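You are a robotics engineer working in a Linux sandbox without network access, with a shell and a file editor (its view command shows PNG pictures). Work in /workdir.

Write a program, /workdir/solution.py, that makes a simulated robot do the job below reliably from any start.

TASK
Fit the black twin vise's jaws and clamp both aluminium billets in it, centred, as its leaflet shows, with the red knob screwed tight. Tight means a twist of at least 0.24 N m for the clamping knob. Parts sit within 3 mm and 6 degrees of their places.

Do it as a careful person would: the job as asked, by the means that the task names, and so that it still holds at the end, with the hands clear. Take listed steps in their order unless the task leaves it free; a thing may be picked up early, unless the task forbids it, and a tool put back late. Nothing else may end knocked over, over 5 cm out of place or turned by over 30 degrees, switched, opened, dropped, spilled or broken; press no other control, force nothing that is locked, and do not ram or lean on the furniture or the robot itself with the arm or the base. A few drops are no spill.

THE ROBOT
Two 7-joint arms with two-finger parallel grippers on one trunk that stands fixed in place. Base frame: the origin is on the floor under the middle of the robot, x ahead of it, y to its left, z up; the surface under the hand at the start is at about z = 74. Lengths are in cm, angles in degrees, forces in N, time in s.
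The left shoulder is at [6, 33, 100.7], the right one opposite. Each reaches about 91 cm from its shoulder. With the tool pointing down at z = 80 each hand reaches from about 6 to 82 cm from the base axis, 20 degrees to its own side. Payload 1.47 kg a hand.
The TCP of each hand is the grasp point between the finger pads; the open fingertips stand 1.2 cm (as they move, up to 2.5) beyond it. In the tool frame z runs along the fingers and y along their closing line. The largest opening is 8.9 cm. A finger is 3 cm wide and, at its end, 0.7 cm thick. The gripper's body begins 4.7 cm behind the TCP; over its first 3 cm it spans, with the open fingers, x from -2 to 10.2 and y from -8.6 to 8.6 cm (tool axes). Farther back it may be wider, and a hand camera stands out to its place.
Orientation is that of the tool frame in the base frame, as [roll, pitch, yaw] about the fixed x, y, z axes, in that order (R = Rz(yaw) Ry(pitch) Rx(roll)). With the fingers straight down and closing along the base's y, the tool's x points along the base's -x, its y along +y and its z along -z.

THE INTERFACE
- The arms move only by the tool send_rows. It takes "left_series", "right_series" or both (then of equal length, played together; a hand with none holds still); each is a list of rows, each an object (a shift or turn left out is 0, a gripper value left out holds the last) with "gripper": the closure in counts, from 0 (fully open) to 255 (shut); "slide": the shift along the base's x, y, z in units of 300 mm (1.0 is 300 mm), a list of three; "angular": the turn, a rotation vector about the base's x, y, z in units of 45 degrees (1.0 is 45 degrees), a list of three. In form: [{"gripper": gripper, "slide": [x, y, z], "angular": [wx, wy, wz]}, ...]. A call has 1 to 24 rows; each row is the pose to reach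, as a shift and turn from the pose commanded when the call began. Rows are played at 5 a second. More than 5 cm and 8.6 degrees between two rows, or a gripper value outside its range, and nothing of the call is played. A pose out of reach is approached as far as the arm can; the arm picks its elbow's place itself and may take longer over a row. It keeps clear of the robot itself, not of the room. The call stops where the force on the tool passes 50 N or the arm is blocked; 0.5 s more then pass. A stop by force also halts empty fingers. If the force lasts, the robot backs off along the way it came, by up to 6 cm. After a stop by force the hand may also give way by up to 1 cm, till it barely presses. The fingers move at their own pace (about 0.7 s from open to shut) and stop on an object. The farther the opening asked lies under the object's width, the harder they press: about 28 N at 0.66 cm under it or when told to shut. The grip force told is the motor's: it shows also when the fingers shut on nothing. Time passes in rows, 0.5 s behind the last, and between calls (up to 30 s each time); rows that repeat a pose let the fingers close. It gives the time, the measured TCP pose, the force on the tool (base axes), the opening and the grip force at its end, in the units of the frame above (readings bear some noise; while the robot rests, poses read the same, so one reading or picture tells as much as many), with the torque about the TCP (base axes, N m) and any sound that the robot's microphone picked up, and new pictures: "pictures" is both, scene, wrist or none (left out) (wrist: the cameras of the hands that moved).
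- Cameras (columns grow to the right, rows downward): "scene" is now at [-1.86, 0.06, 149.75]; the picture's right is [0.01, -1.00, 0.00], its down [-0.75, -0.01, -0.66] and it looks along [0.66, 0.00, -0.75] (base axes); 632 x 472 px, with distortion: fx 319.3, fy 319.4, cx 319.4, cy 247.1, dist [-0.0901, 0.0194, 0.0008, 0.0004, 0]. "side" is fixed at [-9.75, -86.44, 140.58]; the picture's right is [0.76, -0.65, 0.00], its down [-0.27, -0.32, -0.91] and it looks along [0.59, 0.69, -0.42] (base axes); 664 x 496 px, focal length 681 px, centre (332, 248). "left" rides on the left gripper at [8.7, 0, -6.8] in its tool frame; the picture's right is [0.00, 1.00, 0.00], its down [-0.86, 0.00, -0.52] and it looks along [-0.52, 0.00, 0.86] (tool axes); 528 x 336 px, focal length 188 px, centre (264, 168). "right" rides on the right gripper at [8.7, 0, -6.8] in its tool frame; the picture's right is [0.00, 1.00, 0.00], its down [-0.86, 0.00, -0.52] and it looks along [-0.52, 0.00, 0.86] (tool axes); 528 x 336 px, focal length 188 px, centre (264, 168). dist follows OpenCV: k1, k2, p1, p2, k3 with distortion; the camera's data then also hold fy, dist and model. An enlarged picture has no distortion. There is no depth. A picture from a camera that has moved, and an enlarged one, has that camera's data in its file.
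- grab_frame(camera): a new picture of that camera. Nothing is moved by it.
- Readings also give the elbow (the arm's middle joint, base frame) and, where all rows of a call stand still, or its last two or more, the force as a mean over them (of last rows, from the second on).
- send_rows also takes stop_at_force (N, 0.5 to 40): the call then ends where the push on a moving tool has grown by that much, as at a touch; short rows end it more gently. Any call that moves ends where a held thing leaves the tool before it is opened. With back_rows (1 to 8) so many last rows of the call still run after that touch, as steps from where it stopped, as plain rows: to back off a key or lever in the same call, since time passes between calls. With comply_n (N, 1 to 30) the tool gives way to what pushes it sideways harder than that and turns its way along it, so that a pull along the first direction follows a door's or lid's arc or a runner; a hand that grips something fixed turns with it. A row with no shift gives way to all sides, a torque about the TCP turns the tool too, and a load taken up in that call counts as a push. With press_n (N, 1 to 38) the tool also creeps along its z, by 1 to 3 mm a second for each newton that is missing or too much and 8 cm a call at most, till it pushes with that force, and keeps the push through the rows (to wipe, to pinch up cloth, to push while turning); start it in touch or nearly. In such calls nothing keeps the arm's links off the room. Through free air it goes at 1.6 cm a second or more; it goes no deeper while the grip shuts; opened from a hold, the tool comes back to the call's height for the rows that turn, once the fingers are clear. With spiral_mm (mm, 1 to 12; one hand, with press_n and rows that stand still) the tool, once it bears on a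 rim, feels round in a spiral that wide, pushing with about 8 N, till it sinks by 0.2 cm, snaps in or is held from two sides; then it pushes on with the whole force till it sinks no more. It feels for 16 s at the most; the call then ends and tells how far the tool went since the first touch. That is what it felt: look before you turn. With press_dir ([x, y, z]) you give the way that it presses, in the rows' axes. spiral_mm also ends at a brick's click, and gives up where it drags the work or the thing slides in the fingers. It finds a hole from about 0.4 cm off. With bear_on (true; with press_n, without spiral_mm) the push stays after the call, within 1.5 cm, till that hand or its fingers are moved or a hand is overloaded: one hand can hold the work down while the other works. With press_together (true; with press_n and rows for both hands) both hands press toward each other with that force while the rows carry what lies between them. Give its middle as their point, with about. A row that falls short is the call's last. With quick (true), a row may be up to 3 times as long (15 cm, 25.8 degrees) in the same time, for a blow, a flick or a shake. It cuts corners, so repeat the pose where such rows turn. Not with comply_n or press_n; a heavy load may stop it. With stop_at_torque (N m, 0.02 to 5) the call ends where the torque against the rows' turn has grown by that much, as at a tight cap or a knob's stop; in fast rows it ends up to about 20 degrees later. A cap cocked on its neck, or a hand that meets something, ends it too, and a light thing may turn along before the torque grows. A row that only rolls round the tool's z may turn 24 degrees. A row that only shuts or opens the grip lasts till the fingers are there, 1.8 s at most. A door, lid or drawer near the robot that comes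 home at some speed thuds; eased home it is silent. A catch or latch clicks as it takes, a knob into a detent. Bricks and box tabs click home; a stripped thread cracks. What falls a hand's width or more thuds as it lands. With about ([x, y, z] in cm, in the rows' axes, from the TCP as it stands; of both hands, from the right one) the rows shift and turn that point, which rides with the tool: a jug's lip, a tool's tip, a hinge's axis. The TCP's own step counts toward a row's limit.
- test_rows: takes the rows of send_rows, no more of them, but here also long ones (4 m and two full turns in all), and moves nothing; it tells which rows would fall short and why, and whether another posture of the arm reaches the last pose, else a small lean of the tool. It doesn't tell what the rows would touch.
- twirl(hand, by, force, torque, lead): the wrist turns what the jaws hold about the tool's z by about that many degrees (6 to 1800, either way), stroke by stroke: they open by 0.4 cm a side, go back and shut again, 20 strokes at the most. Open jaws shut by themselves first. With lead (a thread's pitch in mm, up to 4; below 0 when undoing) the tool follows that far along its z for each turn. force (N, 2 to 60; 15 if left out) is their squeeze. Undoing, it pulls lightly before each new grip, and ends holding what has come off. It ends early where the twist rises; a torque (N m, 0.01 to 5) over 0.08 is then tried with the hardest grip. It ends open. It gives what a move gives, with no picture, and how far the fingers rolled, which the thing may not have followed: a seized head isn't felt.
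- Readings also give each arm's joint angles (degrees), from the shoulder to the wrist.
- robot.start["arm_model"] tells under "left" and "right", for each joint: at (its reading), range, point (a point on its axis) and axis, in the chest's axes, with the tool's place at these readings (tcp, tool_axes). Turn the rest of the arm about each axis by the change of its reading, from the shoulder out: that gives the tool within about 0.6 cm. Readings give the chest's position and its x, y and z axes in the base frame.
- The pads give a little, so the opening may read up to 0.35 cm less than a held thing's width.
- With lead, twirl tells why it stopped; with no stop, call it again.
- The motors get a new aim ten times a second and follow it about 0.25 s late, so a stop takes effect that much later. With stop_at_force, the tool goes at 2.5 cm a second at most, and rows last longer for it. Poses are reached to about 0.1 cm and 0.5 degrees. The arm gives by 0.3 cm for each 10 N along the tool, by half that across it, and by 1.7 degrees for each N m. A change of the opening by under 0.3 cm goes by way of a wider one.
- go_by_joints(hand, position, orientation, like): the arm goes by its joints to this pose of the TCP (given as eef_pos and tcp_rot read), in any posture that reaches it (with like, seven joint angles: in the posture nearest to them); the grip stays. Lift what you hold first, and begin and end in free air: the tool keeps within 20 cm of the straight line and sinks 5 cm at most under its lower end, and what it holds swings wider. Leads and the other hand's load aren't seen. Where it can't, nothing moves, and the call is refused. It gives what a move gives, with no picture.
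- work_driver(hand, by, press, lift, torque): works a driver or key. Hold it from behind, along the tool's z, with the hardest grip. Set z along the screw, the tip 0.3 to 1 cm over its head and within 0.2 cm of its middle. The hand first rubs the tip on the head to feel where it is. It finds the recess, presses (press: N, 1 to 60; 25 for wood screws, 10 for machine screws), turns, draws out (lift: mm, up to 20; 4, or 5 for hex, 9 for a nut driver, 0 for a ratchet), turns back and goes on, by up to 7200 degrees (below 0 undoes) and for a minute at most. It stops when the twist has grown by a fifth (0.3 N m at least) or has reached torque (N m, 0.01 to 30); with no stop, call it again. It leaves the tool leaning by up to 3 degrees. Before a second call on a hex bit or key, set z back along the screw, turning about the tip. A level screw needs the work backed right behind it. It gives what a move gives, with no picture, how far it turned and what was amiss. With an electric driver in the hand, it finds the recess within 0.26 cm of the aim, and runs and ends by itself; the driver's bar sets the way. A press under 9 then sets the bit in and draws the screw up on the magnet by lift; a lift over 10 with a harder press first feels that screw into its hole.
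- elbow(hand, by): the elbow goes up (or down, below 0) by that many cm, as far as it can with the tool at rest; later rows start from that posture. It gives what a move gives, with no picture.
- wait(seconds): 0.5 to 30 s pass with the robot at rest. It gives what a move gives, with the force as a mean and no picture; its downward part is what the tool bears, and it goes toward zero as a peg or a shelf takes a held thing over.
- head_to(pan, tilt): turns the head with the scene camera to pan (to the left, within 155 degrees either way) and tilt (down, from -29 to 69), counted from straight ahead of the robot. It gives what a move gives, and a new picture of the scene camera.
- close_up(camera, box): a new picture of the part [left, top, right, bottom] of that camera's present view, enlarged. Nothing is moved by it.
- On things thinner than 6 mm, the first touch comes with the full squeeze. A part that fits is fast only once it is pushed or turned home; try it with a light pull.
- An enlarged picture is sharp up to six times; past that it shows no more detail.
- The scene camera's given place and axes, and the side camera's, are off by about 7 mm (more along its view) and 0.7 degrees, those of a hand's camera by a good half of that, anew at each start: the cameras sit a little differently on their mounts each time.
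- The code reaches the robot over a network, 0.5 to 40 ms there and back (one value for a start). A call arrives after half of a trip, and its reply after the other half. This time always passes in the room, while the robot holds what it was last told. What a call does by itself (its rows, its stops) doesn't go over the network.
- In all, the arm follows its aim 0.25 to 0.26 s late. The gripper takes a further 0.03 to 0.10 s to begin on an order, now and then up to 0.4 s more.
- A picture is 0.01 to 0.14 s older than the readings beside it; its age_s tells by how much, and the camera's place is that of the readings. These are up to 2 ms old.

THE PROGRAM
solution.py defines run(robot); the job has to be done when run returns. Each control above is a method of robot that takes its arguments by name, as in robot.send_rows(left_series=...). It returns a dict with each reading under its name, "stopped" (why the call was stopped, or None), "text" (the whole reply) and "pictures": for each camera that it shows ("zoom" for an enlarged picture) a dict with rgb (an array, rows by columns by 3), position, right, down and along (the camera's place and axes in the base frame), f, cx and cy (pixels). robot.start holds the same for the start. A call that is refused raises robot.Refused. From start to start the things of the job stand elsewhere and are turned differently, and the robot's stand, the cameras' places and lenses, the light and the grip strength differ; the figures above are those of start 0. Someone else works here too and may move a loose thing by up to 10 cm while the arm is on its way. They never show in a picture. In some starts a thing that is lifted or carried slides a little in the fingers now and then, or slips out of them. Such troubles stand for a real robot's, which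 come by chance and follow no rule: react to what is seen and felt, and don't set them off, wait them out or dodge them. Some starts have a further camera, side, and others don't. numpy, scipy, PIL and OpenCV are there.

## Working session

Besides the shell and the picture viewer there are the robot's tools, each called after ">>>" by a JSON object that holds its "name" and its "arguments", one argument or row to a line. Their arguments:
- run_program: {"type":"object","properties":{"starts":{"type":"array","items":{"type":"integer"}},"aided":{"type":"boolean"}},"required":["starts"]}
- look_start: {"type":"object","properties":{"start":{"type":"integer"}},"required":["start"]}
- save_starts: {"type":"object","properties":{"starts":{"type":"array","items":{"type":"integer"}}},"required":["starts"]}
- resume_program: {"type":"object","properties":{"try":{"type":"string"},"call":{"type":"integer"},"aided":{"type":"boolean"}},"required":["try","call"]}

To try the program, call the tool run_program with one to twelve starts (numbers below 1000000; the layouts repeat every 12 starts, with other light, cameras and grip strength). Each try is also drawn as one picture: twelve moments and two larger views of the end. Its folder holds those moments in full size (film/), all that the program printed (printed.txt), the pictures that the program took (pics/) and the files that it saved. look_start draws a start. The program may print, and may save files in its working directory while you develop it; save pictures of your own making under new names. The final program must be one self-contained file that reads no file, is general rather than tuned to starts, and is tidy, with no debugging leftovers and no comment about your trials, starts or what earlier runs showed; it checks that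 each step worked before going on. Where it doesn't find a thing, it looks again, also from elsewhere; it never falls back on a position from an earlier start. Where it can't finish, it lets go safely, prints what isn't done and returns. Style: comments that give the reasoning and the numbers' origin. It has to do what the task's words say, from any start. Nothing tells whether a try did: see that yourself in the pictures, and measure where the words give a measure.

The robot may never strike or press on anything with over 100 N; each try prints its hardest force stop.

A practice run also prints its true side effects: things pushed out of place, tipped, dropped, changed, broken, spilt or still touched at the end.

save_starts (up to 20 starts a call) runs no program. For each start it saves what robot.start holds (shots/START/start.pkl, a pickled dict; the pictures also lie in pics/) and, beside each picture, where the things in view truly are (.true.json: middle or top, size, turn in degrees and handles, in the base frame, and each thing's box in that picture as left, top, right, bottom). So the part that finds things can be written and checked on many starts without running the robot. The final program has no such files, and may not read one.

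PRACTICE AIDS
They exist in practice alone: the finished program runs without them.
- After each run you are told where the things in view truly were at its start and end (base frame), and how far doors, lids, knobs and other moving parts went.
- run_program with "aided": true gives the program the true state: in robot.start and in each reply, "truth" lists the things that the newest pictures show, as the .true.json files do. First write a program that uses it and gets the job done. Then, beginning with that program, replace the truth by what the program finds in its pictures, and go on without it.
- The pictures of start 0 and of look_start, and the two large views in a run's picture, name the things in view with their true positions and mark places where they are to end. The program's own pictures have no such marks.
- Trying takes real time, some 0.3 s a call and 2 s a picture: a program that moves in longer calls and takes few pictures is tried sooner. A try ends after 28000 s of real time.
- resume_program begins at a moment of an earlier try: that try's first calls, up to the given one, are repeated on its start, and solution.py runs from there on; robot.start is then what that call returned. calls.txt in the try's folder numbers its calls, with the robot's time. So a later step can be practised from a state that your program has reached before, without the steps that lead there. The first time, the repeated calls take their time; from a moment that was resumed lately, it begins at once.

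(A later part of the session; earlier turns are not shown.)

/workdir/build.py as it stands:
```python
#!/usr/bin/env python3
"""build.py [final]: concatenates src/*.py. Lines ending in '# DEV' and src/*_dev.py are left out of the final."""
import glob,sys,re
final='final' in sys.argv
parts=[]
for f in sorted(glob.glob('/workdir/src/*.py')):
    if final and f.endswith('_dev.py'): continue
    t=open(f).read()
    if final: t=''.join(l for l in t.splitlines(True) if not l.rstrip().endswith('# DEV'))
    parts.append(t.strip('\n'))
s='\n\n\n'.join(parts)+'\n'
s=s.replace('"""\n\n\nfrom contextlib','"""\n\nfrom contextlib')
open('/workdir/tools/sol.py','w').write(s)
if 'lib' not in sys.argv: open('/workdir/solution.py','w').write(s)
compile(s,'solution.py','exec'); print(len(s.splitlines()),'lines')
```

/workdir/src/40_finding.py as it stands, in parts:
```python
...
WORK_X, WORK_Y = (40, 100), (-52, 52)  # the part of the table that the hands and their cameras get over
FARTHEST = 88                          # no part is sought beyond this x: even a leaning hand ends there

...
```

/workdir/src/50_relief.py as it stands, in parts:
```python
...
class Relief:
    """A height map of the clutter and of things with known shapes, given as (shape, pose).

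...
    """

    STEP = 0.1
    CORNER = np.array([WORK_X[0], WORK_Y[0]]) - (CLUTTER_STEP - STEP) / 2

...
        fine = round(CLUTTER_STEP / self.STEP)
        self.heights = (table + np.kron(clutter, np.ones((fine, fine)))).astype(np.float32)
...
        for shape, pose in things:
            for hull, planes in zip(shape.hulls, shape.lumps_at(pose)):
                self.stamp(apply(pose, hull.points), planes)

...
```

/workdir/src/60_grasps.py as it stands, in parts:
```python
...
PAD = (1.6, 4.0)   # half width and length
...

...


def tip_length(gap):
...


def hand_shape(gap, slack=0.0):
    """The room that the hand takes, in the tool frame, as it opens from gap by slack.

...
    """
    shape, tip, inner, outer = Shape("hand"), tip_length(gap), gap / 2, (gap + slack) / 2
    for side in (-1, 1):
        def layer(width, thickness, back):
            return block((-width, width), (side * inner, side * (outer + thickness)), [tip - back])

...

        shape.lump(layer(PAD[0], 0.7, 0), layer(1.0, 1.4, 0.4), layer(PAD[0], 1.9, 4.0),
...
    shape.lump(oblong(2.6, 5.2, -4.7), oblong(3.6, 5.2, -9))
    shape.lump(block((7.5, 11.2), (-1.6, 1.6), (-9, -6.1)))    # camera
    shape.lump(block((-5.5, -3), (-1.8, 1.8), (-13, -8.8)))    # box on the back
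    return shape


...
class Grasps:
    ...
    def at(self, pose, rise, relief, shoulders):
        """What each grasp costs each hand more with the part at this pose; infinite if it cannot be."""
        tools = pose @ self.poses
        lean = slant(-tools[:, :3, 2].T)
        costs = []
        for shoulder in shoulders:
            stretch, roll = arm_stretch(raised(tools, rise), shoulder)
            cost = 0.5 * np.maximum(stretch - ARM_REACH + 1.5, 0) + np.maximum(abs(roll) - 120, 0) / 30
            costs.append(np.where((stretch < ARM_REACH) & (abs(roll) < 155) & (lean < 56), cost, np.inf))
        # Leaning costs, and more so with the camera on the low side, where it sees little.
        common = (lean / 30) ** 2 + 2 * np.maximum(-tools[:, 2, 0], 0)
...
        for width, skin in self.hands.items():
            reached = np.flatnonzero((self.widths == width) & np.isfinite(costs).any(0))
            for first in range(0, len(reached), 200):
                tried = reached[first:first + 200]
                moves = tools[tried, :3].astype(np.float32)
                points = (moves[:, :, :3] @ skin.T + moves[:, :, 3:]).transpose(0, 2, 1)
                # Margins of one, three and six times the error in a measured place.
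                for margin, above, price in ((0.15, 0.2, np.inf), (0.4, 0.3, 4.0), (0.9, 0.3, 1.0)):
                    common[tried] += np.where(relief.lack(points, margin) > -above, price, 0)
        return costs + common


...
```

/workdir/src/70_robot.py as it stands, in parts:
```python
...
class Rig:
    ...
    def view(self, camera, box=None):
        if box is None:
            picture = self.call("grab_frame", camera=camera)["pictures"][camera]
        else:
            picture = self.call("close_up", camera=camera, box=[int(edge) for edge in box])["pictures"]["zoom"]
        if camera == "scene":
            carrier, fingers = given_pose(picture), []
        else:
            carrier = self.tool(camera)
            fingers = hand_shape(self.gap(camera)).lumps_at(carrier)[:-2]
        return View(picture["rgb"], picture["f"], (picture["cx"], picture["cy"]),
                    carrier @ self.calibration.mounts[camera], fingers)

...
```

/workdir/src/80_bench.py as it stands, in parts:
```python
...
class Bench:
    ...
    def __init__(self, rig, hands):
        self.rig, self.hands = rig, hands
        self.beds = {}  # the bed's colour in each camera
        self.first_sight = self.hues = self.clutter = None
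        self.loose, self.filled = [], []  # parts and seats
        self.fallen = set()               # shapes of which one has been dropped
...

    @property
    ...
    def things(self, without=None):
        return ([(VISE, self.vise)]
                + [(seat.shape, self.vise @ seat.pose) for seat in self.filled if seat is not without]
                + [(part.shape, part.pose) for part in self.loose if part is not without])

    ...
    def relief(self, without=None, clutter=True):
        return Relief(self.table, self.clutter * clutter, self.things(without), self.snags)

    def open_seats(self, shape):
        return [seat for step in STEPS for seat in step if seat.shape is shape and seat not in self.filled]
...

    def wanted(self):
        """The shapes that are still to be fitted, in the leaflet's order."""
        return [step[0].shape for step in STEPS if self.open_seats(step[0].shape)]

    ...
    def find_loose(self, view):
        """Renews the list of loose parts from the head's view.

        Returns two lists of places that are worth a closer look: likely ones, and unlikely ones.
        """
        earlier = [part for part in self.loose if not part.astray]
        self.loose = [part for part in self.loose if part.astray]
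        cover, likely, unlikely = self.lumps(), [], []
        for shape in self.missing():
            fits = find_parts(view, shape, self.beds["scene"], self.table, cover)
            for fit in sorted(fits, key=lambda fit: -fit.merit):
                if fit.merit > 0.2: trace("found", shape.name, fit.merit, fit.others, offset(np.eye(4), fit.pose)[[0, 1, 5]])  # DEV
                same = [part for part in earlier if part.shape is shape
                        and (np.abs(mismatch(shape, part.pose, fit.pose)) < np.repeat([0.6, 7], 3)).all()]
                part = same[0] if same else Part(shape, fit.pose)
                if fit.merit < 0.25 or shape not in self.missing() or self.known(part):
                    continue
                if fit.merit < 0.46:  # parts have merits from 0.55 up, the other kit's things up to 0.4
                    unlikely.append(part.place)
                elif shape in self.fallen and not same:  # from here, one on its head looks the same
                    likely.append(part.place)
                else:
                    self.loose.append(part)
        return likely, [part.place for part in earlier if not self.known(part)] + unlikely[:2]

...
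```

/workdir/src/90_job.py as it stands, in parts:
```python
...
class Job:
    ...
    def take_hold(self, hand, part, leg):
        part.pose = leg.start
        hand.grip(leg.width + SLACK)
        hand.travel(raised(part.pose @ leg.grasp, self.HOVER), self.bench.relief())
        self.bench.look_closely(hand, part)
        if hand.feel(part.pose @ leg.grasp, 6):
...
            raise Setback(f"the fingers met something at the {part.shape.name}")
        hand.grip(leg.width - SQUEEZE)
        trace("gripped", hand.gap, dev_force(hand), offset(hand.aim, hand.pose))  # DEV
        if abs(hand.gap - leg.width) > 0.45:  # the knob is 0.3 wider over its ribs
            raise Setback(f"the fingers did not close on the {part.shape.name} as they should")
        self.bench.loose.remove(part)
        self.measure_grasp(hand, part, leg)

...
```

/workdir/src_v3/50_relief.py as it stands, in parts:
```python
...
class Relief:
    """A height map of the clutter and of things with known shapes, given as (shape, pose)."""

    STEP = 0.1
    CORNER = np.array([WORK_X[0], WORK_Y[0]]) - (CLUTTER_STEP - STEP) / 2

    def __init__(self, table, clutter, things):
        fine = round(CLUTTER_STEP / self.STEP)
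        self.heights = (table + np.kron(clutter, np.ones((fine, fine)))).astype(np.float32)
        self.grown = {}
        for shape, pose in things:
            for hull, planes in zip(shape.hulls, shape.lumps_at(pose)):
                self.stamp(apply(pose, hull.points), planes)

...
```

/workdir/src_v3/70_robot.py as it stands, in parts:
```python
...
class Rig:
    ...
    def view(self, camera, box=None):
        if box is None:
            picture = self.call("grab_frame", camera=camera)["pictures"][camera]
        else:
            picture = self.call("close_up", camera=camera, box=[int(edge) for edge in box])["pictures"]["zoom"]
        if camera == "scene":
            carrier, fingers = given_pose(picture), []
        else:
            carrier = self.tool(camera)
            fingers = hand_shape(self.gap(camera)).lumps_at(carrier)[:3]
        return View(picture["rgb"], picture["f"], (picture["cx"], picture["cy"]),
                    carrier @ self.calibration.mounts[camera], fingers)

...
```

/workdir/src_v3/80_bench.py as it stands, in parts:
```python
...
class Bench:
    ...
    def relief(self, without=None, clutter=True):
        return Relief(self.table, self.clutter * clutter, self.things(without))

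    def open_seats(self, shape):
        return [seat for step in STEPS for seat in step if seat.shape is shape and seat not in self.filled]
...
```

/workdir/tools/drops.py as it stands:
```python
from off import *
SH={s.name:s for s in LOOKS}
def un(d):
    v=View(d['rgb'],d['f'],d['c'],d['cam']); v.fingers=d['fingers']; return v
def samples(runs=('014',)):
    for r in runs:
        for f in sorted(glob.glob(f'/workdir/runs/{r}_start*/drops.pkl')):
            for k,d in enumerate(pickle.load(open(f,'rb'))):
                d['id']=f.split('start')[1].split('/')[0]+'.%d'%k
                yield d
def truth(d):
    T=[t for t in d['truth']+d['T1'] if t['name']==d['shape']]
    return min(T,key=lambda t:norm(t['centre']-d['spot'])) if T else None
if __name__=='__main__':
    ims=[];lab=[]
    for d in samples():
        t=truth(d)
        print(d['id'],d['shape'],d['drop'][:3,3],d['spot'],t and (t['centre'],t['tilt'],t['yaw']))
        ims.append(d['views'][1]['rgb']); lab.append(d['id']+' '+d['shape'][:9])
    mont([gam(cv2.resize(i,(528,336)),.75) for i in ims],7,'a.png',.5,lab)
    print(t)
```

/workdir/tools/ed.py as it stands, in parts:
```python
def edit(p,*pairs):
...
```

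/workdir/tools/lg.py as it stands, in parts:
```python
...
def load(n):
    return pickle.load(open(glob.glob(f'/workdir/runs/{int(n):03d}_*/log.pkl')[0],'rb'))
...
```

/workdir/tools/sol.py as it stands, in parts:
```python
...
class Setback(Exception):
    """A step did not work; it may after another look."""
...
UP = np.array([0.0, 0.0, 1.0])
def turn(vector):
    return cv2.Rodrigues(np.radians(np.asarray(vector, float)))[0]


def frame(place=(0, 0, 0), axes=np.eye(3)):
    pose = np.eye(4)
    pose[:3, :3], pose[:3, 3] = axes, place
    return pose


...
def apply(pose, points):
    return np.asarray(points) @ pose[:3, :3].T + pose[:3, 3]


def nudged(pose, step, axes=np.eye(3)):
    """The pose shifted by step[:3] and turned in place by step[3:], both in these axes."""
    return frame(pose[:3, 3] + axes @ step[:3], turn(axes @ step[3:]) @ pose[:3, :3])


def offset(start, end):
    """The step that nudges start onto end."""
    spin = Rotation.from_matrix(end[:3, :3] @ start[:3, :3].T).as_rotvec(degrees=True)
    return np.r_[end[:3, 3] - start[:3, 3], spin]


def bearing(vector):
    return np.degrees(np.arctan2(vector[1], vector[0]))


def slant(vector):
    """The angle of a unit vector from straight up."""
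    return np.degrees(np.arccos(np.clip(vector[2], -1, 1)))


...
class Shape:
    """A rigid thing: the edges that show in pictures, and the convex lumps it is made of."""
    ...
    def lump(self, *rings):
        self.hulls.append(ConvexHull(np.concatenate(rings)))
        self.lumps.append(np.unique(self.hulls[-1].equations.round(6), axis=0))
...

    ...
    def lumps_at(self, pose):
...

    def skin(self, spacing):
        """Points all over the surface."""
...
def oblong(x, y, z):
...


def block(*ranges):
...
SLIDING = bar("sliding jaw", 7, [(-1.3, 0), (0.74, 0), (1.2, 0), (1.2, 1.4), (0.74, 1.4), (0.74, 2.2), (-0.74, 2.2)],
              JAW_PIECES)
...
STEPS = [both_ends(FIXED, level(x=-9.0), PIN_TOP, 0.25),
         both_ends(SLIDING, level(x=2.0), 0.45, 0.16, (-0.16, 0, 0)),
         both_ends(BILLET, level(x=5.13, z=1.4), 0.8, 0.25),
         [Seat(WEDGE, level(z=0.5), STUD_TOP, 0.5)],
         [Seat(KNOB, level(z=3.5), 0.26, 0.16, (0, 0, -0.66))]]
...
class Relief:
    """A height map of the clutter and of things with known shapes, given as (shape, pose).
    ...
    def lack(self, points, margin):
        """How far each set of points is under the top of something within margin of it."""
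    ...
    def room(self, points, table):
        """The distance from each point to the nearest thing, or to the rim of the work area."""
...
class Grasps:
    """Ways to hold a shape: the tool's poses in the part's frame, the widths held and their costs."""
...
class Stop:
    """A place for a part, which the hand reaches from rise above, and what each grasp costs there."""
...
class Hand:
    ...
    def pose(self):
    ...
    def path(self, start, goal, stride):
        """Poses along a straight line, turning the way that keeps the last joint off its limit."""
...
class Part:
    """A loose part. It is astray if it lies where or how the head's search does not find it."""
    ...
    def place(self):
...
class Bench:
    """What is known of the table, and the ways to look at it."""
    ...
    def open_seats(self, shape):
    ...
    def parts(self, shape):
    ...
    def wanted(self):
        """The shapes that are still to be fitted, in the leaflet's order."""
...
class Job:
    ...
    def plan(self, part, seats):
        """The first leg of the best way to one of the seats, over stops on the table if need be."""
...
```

View /workdir/v/a.png

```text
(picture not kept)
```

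```bash
cd /workdir/tools && python3 - <<'E'
from ed import edit
edit('60_grasps.py',
('def tip_length(gap):','    shape.lump(oblong(2.6','''def link_angle(gap):
    """The fingers swing on links 5.5 cm long; this is their angle from the tool's z, in radians."""
    return np.arcsin((gap / 2 - 0.9) / 5.5)


def tip_length(gap):
    """How far the fingertips stand beyond the TCP."""
    return 5.5 * np.cos(link_angle(gap)) - 3.0


def hand_shape(gap, slack=0.0):
    """The room that the hand takes, in the tool frame, as it opens from gap by slack.

    The sizes are from the task's figures and from pictures of the hand.
    """
    shape, tip, inner, outer = Shape("hand"), tip_length(gap), gap / 2, (gap + slack) / 2
    for side in (-1, 1):
        def layer(width, thickness, back):
            return block((-width, width), (side * inner, side * (outer + thickness)), [tip - back])

        def knuckle(opening, length):
            """A point on the outer link, whose corner stands 26 degrees farther out than the finger."""
            angle = link_angle(opening) + np.radians(26)
            return block((-0.9, 0.9), [side * (3.5 + length * np.sin(angle))], [length * np.cos(angle) - 9.1])

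        shape.lump(layer(PAD[0], 0.7, 0), layer(1.0, 1.4, 0.4), layer(PAD[0], 1.9, 4.0),
                   layer(PAD[0], 1.9, 5.5), layer(0.9, 3.3, 5.5), layer(0.9, 3.3, 7.5))
        shape.lump(layer(0.9, 3.3, 5.5), knuckle(gap, 5.7), knuckle(gap + slack, 5.7), knuckle(gap, 0))
'''),
('''        common = (lean / 30) ** 2 + 2 * np.maximum(-tools[:, 2, 0], 0)
''','''        common = (lean / 30) ** 2 + 2 * np.maximum(-tools[:, 2, 0], 0)
        # The same grasp, or much the same, would meet the same thing again: 1.5 cm or 15 degrees apart is new.
        for snag in relief.snags:
            apart = norm(tools[:, :3, 3] - snag[:3, 3], axis=1) / 1.5
            for axis in (1, 2):
                apart = np.hypot(apart, norm(np.cross(tools[:, :3, axis], snag[:3, axis]), axis=1) / 0.26)
            common += 12 * np.exp(-apart ** 2 / 2)
'''))
edit('70_robot.py',('lumps_at(carrier)[:3]','lumps_at(carrier)[:-2]'))
edit('50_relief.py',
('''    """A height map of the clutter and of things with known shapes, given as (shape, pose)."""
''','''    """A height map of the clutter and of things with known shapes, given as (shape, pose).

    Snags are tool poses that looked clear, but on the way to which the hand met something.
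    """
'''),
('def __init__(self, table, clutter, things):','def __init__(self, table, clutter, things, snags=()):'),
('        self.grown = {}\n','        self.snags, self.grown = snags, {}\n'))
edit('80_bench.py',
('self.things(without))\n\n    def open','self.things(without), self.snags)\n\n    def open'),
('''has been dropped
''','''has been dropped
        self.snags = []
'''))
edit('90_job.py',
('''            raise Setback(f"the fingers met''','''            self.bench.snags.append(part.pose @ leg.grasp)
            raise Setback(f"the fingers met'''))
E
python3 ../build.py lib && python3 k1.py | tail -1; cat r9.py
```

```text
1740 lines
[np.float64(0.13388309541414856), np.float64(0.13388309541414856), np.float64(0.3480709664788435), np.float64(0.9474456506476798)]
from drops import *
import time,sys,types
from multiprocessing import Pool
R=pickle.load(open('recog.pkl','rb'))
G={}
def mk(st,shape):
    job=Job.__new__(Job); job.shoulders=[np.array([6,33,100.7]),np.array([6,-33,100.7])]
    if shape not in G: G[shape]=Grasps(shape)
    job.grasps=G; rig=types.SimpleNamespace(calibration=types.SimpleNamespace(vise=st['vise']))
    b=job.bench=Bench(rig,[]); b.clutter=st['clutter']
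    k=[s[0].shape for s in STEPS].index(shape)
    b.filled=[s for step in STEPS[:k] for s in step]
    b.loose=[Part(SH[n],p) for n,p in st['loose'] if SH[n] in b.wanted()]
    return job
def go(i):
    n,pose,ok,st=R[i]; shape=SH[n]
    if not ok: return
    job=mk(st,shape); part=Part(shape,pose); job.bench.loose.append(part); t0=time.time(); s='%s %s %s %.0f:'%(i,n[:9],part.place.round(),slant(pose[:,2]))
    for k in range(6):
        leg=job.plan(part,job.bench.open_seats(shape))
        s+=' | %.1f h%d w%.1f %.0f>%.0f t%.0f'%(leg.cost,leg.hand,leg.width,slant(-(leg.start@leg.grasp)[:3,2]),slant(-(leg.end@leg.grasp)[:3,2]),slant(leg.end[:,2]))
        if leg.seat or not np.isfinite(leg.cost): break
        part.pose=min((ps for ps in job.free_places(shape,part.pose,job.bench.relief(part))),key=lambda ps:min(norm(mismatch(shape,p,leg.end)) for p in ps))[0]
    print(s,'%.0fs'%(time.time()-t0),flush=True)
if __name__=='__main__':
    with Pool(2) as p: p.map(go,sys.argv[1:] or list(R),1)
```

```bash
cd /workdir/tools && cat > mc.py <<'E'
from drops import *
import time,sys,types
from multiprocessing import Pool
G={}; SHO=[np.array([6,33,100.7]),np.array([6,-33,100.7])]
def mk(st):
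    job=Job.__new__(Job); job.shoulders=SHO
    rig=types.SimpleNamespace(calibration=types.SimpleNamespace(vise=st['vise']))
    b=job.bench=Bench(rig,[]); b.clutter=st['clutter']
    b.filled=[s for step in STEPS for s in step if any(n==s.shape.name and np.allclose(p,s.pose,atol=.2) for n,p in st['filled'])]
    b.loose=[Part(SH[n],p) for n,p in st['loose']]
    class L(dict):
        def __missing__(s,k): s[k]=Grasps(k); return s[k]
    job.grasps=G.setdefault(0,L())
    return job
def clear(b,part):
    r=b.relief(part); return r.room(apply(part.pose,part.shape.skin(.4)),b.table).min()
def case(i):
    rng=np.random.default_rng(i); s,st=ST[rng.integers(len(ST))]; job=mk(st); b=job.bench; shape=b.wanted()[0]
    P=b.parts(shape); part=P[rng.integers(len(P))]; p0=part.pose
    while 1:
        part.pose=nudged(frame(turn(UP*rng.uniform(0,360))[:,0]*rng.uniform(4,10))@p0,np.r_[0,0,0,0,0,rng.uniform(-10,10)])
        c=clear(b,part)
        if c>.6: break
    return s,job,part,c
def go(i):
    s,job,part,c=case(i); g=job.grasps[part.shape]
    cost=(Stop(g,part.pose,6,job.bench.relief(part),SHO).costs+g.costs).min()
    return i,s,part.shape.name,part.place[:2].round(1),round(bearing(part.pose[:,0])),round(float(c),1),round(float(cost),1)
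import os
if not os.path.exists('st16.pkl'):
    pickle.dump([(s,st) for s in range(240,252) for st in pickle.load(open(f'/workdir/runs/016_start{s}/dev.pkl','rb'))['state'][:3 if s==247 else 99]],open('st16.pkl','wb'))
ST=pickle.load(open('st16.pkl','rb'))
if __name__=='__main__':
    for (s,a),(t,b) in zip(ST,ST[1:]):
        if s==t:
            for n,p in b['loose']:
                ds=[offset(q,p) for m,q in a['loose'] if m==n]
                if ds and min(norm(x[:3]) for x in ds)>1:
                    job=mk(b); part=[x for x in job.bench.loose if x.pose is p][0]
                    print('moved',s,n,min(ds,key=lambda x:norm(x[:3]))[[0,1,5]],p[:2,3],clear(job.bench,part))
    t0=time.time()
    with Pool(2) as p: R=p.map(go,range(int(sys.argv[1])),4)
    pickle.dump(R,open('mc.pkl','wb'))
    print(time.time()-t0,np.percentile([min(r[-1],99) for r in R],[50,75,90,95]))
    for r in R:
        if r[-1]>16: print(r)
E
timeout 560 python3 mc.py 400
```

```text
moved 240 aluminium billet [ 5.61 -6.92  2.03] [80.58  9.  ] 2.2
moved 241 fixed jaw [  1.82  -7.3  -19.88] [ 64.31 -27.54] 4.21938
moved 241 clamping knob [ -9.24   4.66 -74.  ] [ 72. -25.] 7.7165895
moved 242 fixed jaw [   2.35   31.33 -169.48] [60.85 10.89] 1.19845
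moved 242 fixed jaw [   2.33   31.46 -169.45] [60.84 11.03] 1.4181398
moved 242 brass wedge [-25.19 -16.2   77.91] [54. 10.] 7.2000003
moved 243 clamping knob [ -5.06   5.56 -58.  ] [ 72. -25.] 7.7968993
moved 244 sliding jaw [-8.6  -0.66 -5.19] [ 60.65 -22.25] 4.5953493
moved 245 aluminium billet [-5.67  2.81  1.2 ] [68.34 16.43] 2.7
moved 246 brass wedge [ -20.38  -14.78 -102.47] [55.23 10.02] 5.91969
moved 248 sliding jaw [ -2.41  -5.31 129.82] [65.05 19.  ] 5.8
moved 248 clamping knob [-14.84  -0.31 -88.  ] [ 72. -25.] 7.7968993
moved 249 aluminium billet [-0.14 37.36  0.18] [77.78 15.14] 4.979691
moved 249 aluminium billet [ 0.67 38.44  0.92] [78.6  16.23] 5.996279
moved 250 fixed jaw [-4.5   4.84 24.76] [51.14 -9.31] 7.4
moved 250 brass wedge [-20.14 -14.9  107.41] [54. 10.] 7.11969
moved 251 clamping knob [-15.11   3.77 -74.  ] [ 72. -25.] 7.7165895
moved 251 clamping knob [   0.09   -1.86 -108.54] [ 72. -25.] 7.7165895multiprocessing.pool.RemoteTraceback: 
"""
Traceback (most recent call last):
  File "/workdir/tools/mc.py", line 26, in go
    s,job,part,c=case(i); g=job.grasps[part.shape]
                 ~~~~^^^
  File "/workdir/tools/mc.py", line 19, in case
    P=b.parts(shape); part=P[rng.integers(len(P))]; p0=part.pose
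                             ~~~~~~~~~~~~^^^^^^^^
  File "numpy/random/_generator.pyx", line 677, in numpy.random._generator.Generator.integers
  File "numpy/random/_bounded_integers.pyx", line 1334, in numpy.random._bounded_integers._rand_int64
ValueError: high <= 0
"""

The above exception was the direct cause of the following exception:

Traceback (most recent call last):
  File "/workdir/tools/mc.py", line 42, in <module>
    with Pool(2) as p: R=p.map(go,range(int(sys.argv[1])),4)
                         ~~~~~^^^^^^^^^^^^^^^^^^^^^^^^^^^^^^
ValueError: high <= 0
```

```bash
cd /workdir/tools && sed -i "s/^ST=pickle.load(open('st16.pkl','rb'))/ST=[x for x in pickle.load(open('st16.pkl','rb')) if len(x[1]['loose'])+len(x[1]['filled'])==8]/; s/        if s==t:/        if 0:/" mc.py && timeout 570 python3 mc.py 400
```

```text
110.94725632667542 [1.6  2.4  3.22 3.81]
(2, 250, 'sliding jaw', array([57.9, 30.7]), -71, 0.7, 23.1)
(12, 247, 'sliding jaw', array([ 82.3, -22.1]), 102, 1.9, 25.5)
```

```bash
cd /workdir/tools && cat > mc2.py <<'E'
from mc import *
def chain(job,part,tag):
    s='%s %s %s:'%(tag,part.shape.name[:9],part.place.round()); t0=time.time(); first=None
    for k in range(4):
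        leg=job.plan(part,job.bench.open_seats(part.shape)); first=first or leg.cost
        s+=' | %.1f h%d w%.1f %.0f>%.0f'%(leg.cost,leg.hand,leg.width,slant(-(leg.start@leg.grasp)[:3,2]),slant(-(leg.end@leg.grasp)[:3,2]))
        if leg.seat or not np.isfinite(leg.cost): break
        part.pose=leg.end
    if first>13: print(s,'%.0fs'%(time.time()-t0),flush=True)
def a(i):
    s,job,part,c=case(i); chain(job,part,'case%d'%i)
def b(k):
    s,st=ST[k]; job=mk(st)
    for part in job.bench.parts(job.bench.wanted()[0])[:1]: chain(job,part,s)
if __name__=='__main__':
    job=mk(pickle.load(open('/workdir/runs/016_start247/dev.pkl','rb'))['state'][-1]); chain(job,job.bench.parts(SLIDING)[0],'247end')
    R=sorted(pickle.load(open('mc.pkl','rb')),key=lambda r:-r[-1])
    with Pool(2) as p: p.map(a,[r[0] for r in R[:16]],1); p.map(b,range(len(ST)),1)
E
timeout 575 python3 mc2.py
```

```text
247end sliding j [67. 13. 75.]: | 30.4 h0 w7.0 11>11 | 3.7 h1 w7.0 0>0 4s
case12 sliding j [ 82. -22.  75.]: | 39.5 h1 w2.5 10>10 | 4.5 h1 w7.0 0>0 3s
case2 sliding j [58. 31. 75.]: | 32.0 h0 w2.5 11>11 | 3.9 h1 w7.0 0>0 4s
case34 aluminium [85. 17. 76.]: | 16.4 h0 w7.0 30>30 4s
case263 sliding j [58. 27. 75.]: | 17.0 h0 w2.5 0>0 | 3.9 h1 w7.0 0>0 4s
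case238 sliding j [68. 15. 75.]: | 15.8 h0 w2.5 0>0 | 4.4 h0 w7.0 0>0 3s
case176 sliding j [63. 17. 75.]: | 15.7 h0 w2.5 0>0 | 3.8 h1 w7.0 0>0 4s
case378 sliding j [68. 23. 75.]: | 15.8 h0 w2.5 0>0 | 4.4 h0 w7.0 0>0 3s
case86 clamping  [ 91. -22.  76.]: | 15.5 h1 w3.5 40>40 | 4.4 h1 w3.5 0>0 2s
242 brass wed [79. 26. 76.]: | 17.7 h0 w5.0 11>11 | 6.2 h1 w5.0 0>0 4s
248 sliding j [67. 24. 75.]: | 17.2 h0 w7.0 0>0 | 4.4 h0 w7.0 0>0 3s
248 sliding j [67. 24. 75.]: | 17.2 h0 w7.0 0>0 | 4.4 h0 w7.0 0>0 3s
250 brass wed [74. 25. 76.]: | 13.1 h0 w5.0 0>0 | 6.2 h1 w5.0 0>0 4s
251 clamping  [ 87. -29.  76.]: | 13.0 h1 w3.5 30>30 | 4.4 h1 w3.5 0>0 2s
251 clamping  [ 72. -25.  76.]: | 14.4 h1 w3.5 26>50 | 4.4 h1 w3.5 0>0 11s
251 clamping  [ 77. -21.  76.]: | 20.5 h1 w3.5 17>14 | 14.3 h1 w3.5 26>50 | 4.4 h1 w3.5 0>0 21s
```

```bash
cd /workdir && grep -v "sighting" runs/016_start251/trace.txt | cut -c1-200 | tail -48; grep -B6 -A3 "did not come" runs/016_start249/trace.txt | grep -v found | cut -c1-200
```

```text
259 290s gripped 6.98 [-0.9  1.3  0.6] [ 0.15 -0.06  0.05  0.19 -0.17  0.21]
261 290s grasp 0.66 [ 0.  0. -0.] 
267 298s held 0.90 [ 0.04 -0.04 -0.49] 6.98 
269 301s down 0 True [-0.02 -0.06 -0.    0.19  0.06  0.19] [ 0.3  0.1 -1.7]
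273 303s placed 1 aluminium billet 0.92 [-0.05 -0.05 -0.    0.5  -0.43  0.82] 
286 311s found brass wedge 0.79 [52] [ 63.53  11.9  101.61]
286 311s found clamping knob 0.61 [34] [ 87.11 -28.76  74.  ]
286 311s plan brass wedge 7.51 0 5.00 30.02 [63.54 11.9  73.96] [68.01 -3.01 80.46] 0.00
290 318s close 0.71 [32] [-0.05  0.04 -0.01 -0.03 -0.    0.36]
292 322s gripped 5.01 [0.4 0.9 1. ] [-0.04  0.    0.01  0.2  -0.21  0.09]
294 322s grasp 0.77 [0. 0. 0.] 
299 328s held 0.86 [0.01 0.07 1.1 ] 5.01 
302 334s down 0 True [ 0.02 -0.07 -0.33  0.07  0.05  0.13] [ 0.5  0.9 -2.2]
306 337s placed 1 brass wedge 0.87 [-0.12 -0.04 -0.32  0.52  2.65  0.43] 
318 344s found clamping knob 0.61 [34] [ 87.12 -28.77  74.  ]
318 344s plan clamping knob 13.05 1 3.50 29.99 [ 87.11 -28.77  73.96] [ 72.   -25.    73.96] 0.00
323 352s close 0.59 [22] [-0.21  0.16  0.01 -0.02  0.02  3.99]
325 356s gripped 3.65 [-0.2  0.3 -0.1] [ 0.09  0.01 -0.02  0.21 -0.08 -0.3 ]
327 356s grasp 0.47 [-0. -0. -0.] 
331 362s held 0.77 [ 0.07 -0.17 -0.78] 3.65 
348 374s found clamping knob 0.66 [37] [ 72.17 -25.05  70.  ]
348 374s plan clamping knob 4.42 1 3.50 0.00 [ 72.   -25.    73.96] [68.01 -3.01 83.46] 0.00
352 380s close 0.06 [3] [ 0.83  0.61  0.    0.   -0.   -4.  ]
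352 380s SETBACK the clamping knob is not where it was []
379 406s hunt clamping knob [ 77.   -20.25  75.96] 0.76 [ 76.74 -20.79  75.57] 
379 406s plan clamping knob 20.55 1 3.50 16.87 [ 75.29 -21.84  75.08] [ 72.   -23.2   75.17] 76.00
384 433s close 0.52 [22] [ 0.04 -0.06  0.   -0.    0.    1.19]
386 437s gripped 3.58 [ 0.4 -0.4  1.6] [ 0.02 -0.05  0.1  -0.02 -0.29 -0.06]
388 437s grasp 0.61 [-0.05  0.   -0.02] 
393 444s held 0.68 [-0.   -0.03 -0.52] 3.58 
411 469s hunt clamping knob [ 72.   -25.    75.62] 0.80 [ 71.94 -24.94  75.64] 
422 483s plan clamping knob 14.39 1 3.50 25.86 [ 71.91 -23.14  75.18] [ 72.   -25.    73.96] 0.00
427 497s close 0.68 [29] [-0.15 -0.05  0.01 -0.01 -0.    2.27]
429 501s gripped 3.52 [-0.1 -0.5 -0.8] [-0.09 -0.02 -0.02 -0.13  0.04  0.03]
431 501s grasp 0.62 [-0.03 -0.    0.01] 
436 510s held 0.96 [ 0.05 -0.09 -0.11] 3.52 
453 523s found clamping knob 0.65 [36] [ 72.14 -25.06  70.  ]
453 523s plan clamping knob 4.42 1 3.50 0.00 [ 72.   -25.    73.96] [68.01 -3.01 83.46] 0.00
457 528s close 0.55 [25] [ 0.02  0.02  0.01  0.06 -0.01 11.98]
459 533s gripped 3.48 [-0.3 -0.8 -1.3] [ 0.1   0.03  0.06  0.04  0.01 -0.1 ]
461 533s grasp 0.62 [-0.09 -0.   -0.  ] 
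467 541s held 0.71 [ 0.02 -0.03 -0.07] 3.48 
469 543s down 0 True [ 0.02 -0.09  0.02 -0.04  0.09  0.12] [ 1.8  2.2 -0.1]
470 606s twirl 980.00 None [68.02 -3.01 88.29] 5.26
471 670s twirl 900.00 None [67.9  -3.   88.08] 5.26
472 706s STOP twirl the twist at the wrist rose to the torque asked for
472 706s twirl 299.00 the twist at the wrist rose to the torque asked for [68.05 -3.04 88.  ] 5.35
476 709s placed 1 clamping knob 0.70 [-0.04 -0.04  0.17  0.61 -0.21  0.  ] 
225 258s plan aluminium billet 2.94 0 7.00 20.04 [77.63 14.99 73.87] [68.03  2.13 81.28] 0.00
230 268s close 0.79 [53] [-0.18  0.01 -0.03  0.05 -0.11  0.09]
232 273s gripped 7.02 [-0.5 -0.5  1.7] [ 0.05  0.05  0.2  -0.04 -0.16  0.08]
234 273s grasp 0.62 [-0.05  0.   -0.02] 
235 275s SETBACK the aluminium billet did not come along []
--
287 348s placed 4 sliding jaw 0.74 [ 0.07  0.02  0.07  0.09 -0.3  -0.13] 
287 348s placed 4 sliding jaw 0.67 [ 0.05  0.06  0.05  0.24 -0.98  0.08] 
287 348s plan aluminium billet 2.98 0 7.00 20.49 [77.81 15.15 73.94] [68.03  2.13 81.28] 0.00
295 364s close 0.72 [48] [-0.01 -0.01 -0.04  0.04 -0.07  0.07]
297 369s gripped 6.97 [ 0.8 -0.3 -0.1] [ 0.   -0.02  0.02 -0.14  0.23 -0.08]
299 369s grasp 0.78 [-0.03  0.   -0.01] 
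300 370s SETBACK the aluminium billet did not come along []
```

```bash
cd /workdir/tools && python3 - <<'E'
from ed import edit
edit('40_finding.py',('FARTHEST = 88  ','FARTHEST = 94  '))
edit('80_bench.py',
('''                elif shape in self.fallen and not same:  # from here, one on its head looks the same
                    likely.append(part.place)
''','''                elif not same and (shape in self.fallen or self.on_clutter(part)):
                    likely.append(part.place)  # from here, one on its head or in print looks the same
'''),
('''    def wanted(self):''','''    def on_clutter(self, part):
        return self.clutter is not None and Relief(self.table, self.clutter, []).lack(part.place[None], 0) > 0

    def wanted(self):'''))
E
python3 ../build.py && python3 n2.py | cut -c1-210 | grep "\[9[0-9]\.\|\[8[5-9]\."
```

```text
1743 lines
120.447  [[54.5, 12.2, 75.9], [85.0, 51.2, 75.9]]
123.219 [('sliding jaw', [53.1, 5.4, 75.1], 180)] [[53.2, 5.2, 75.9], [62.0, 1.5, 75.9], [85.0, 51.8, 75.9]]
```

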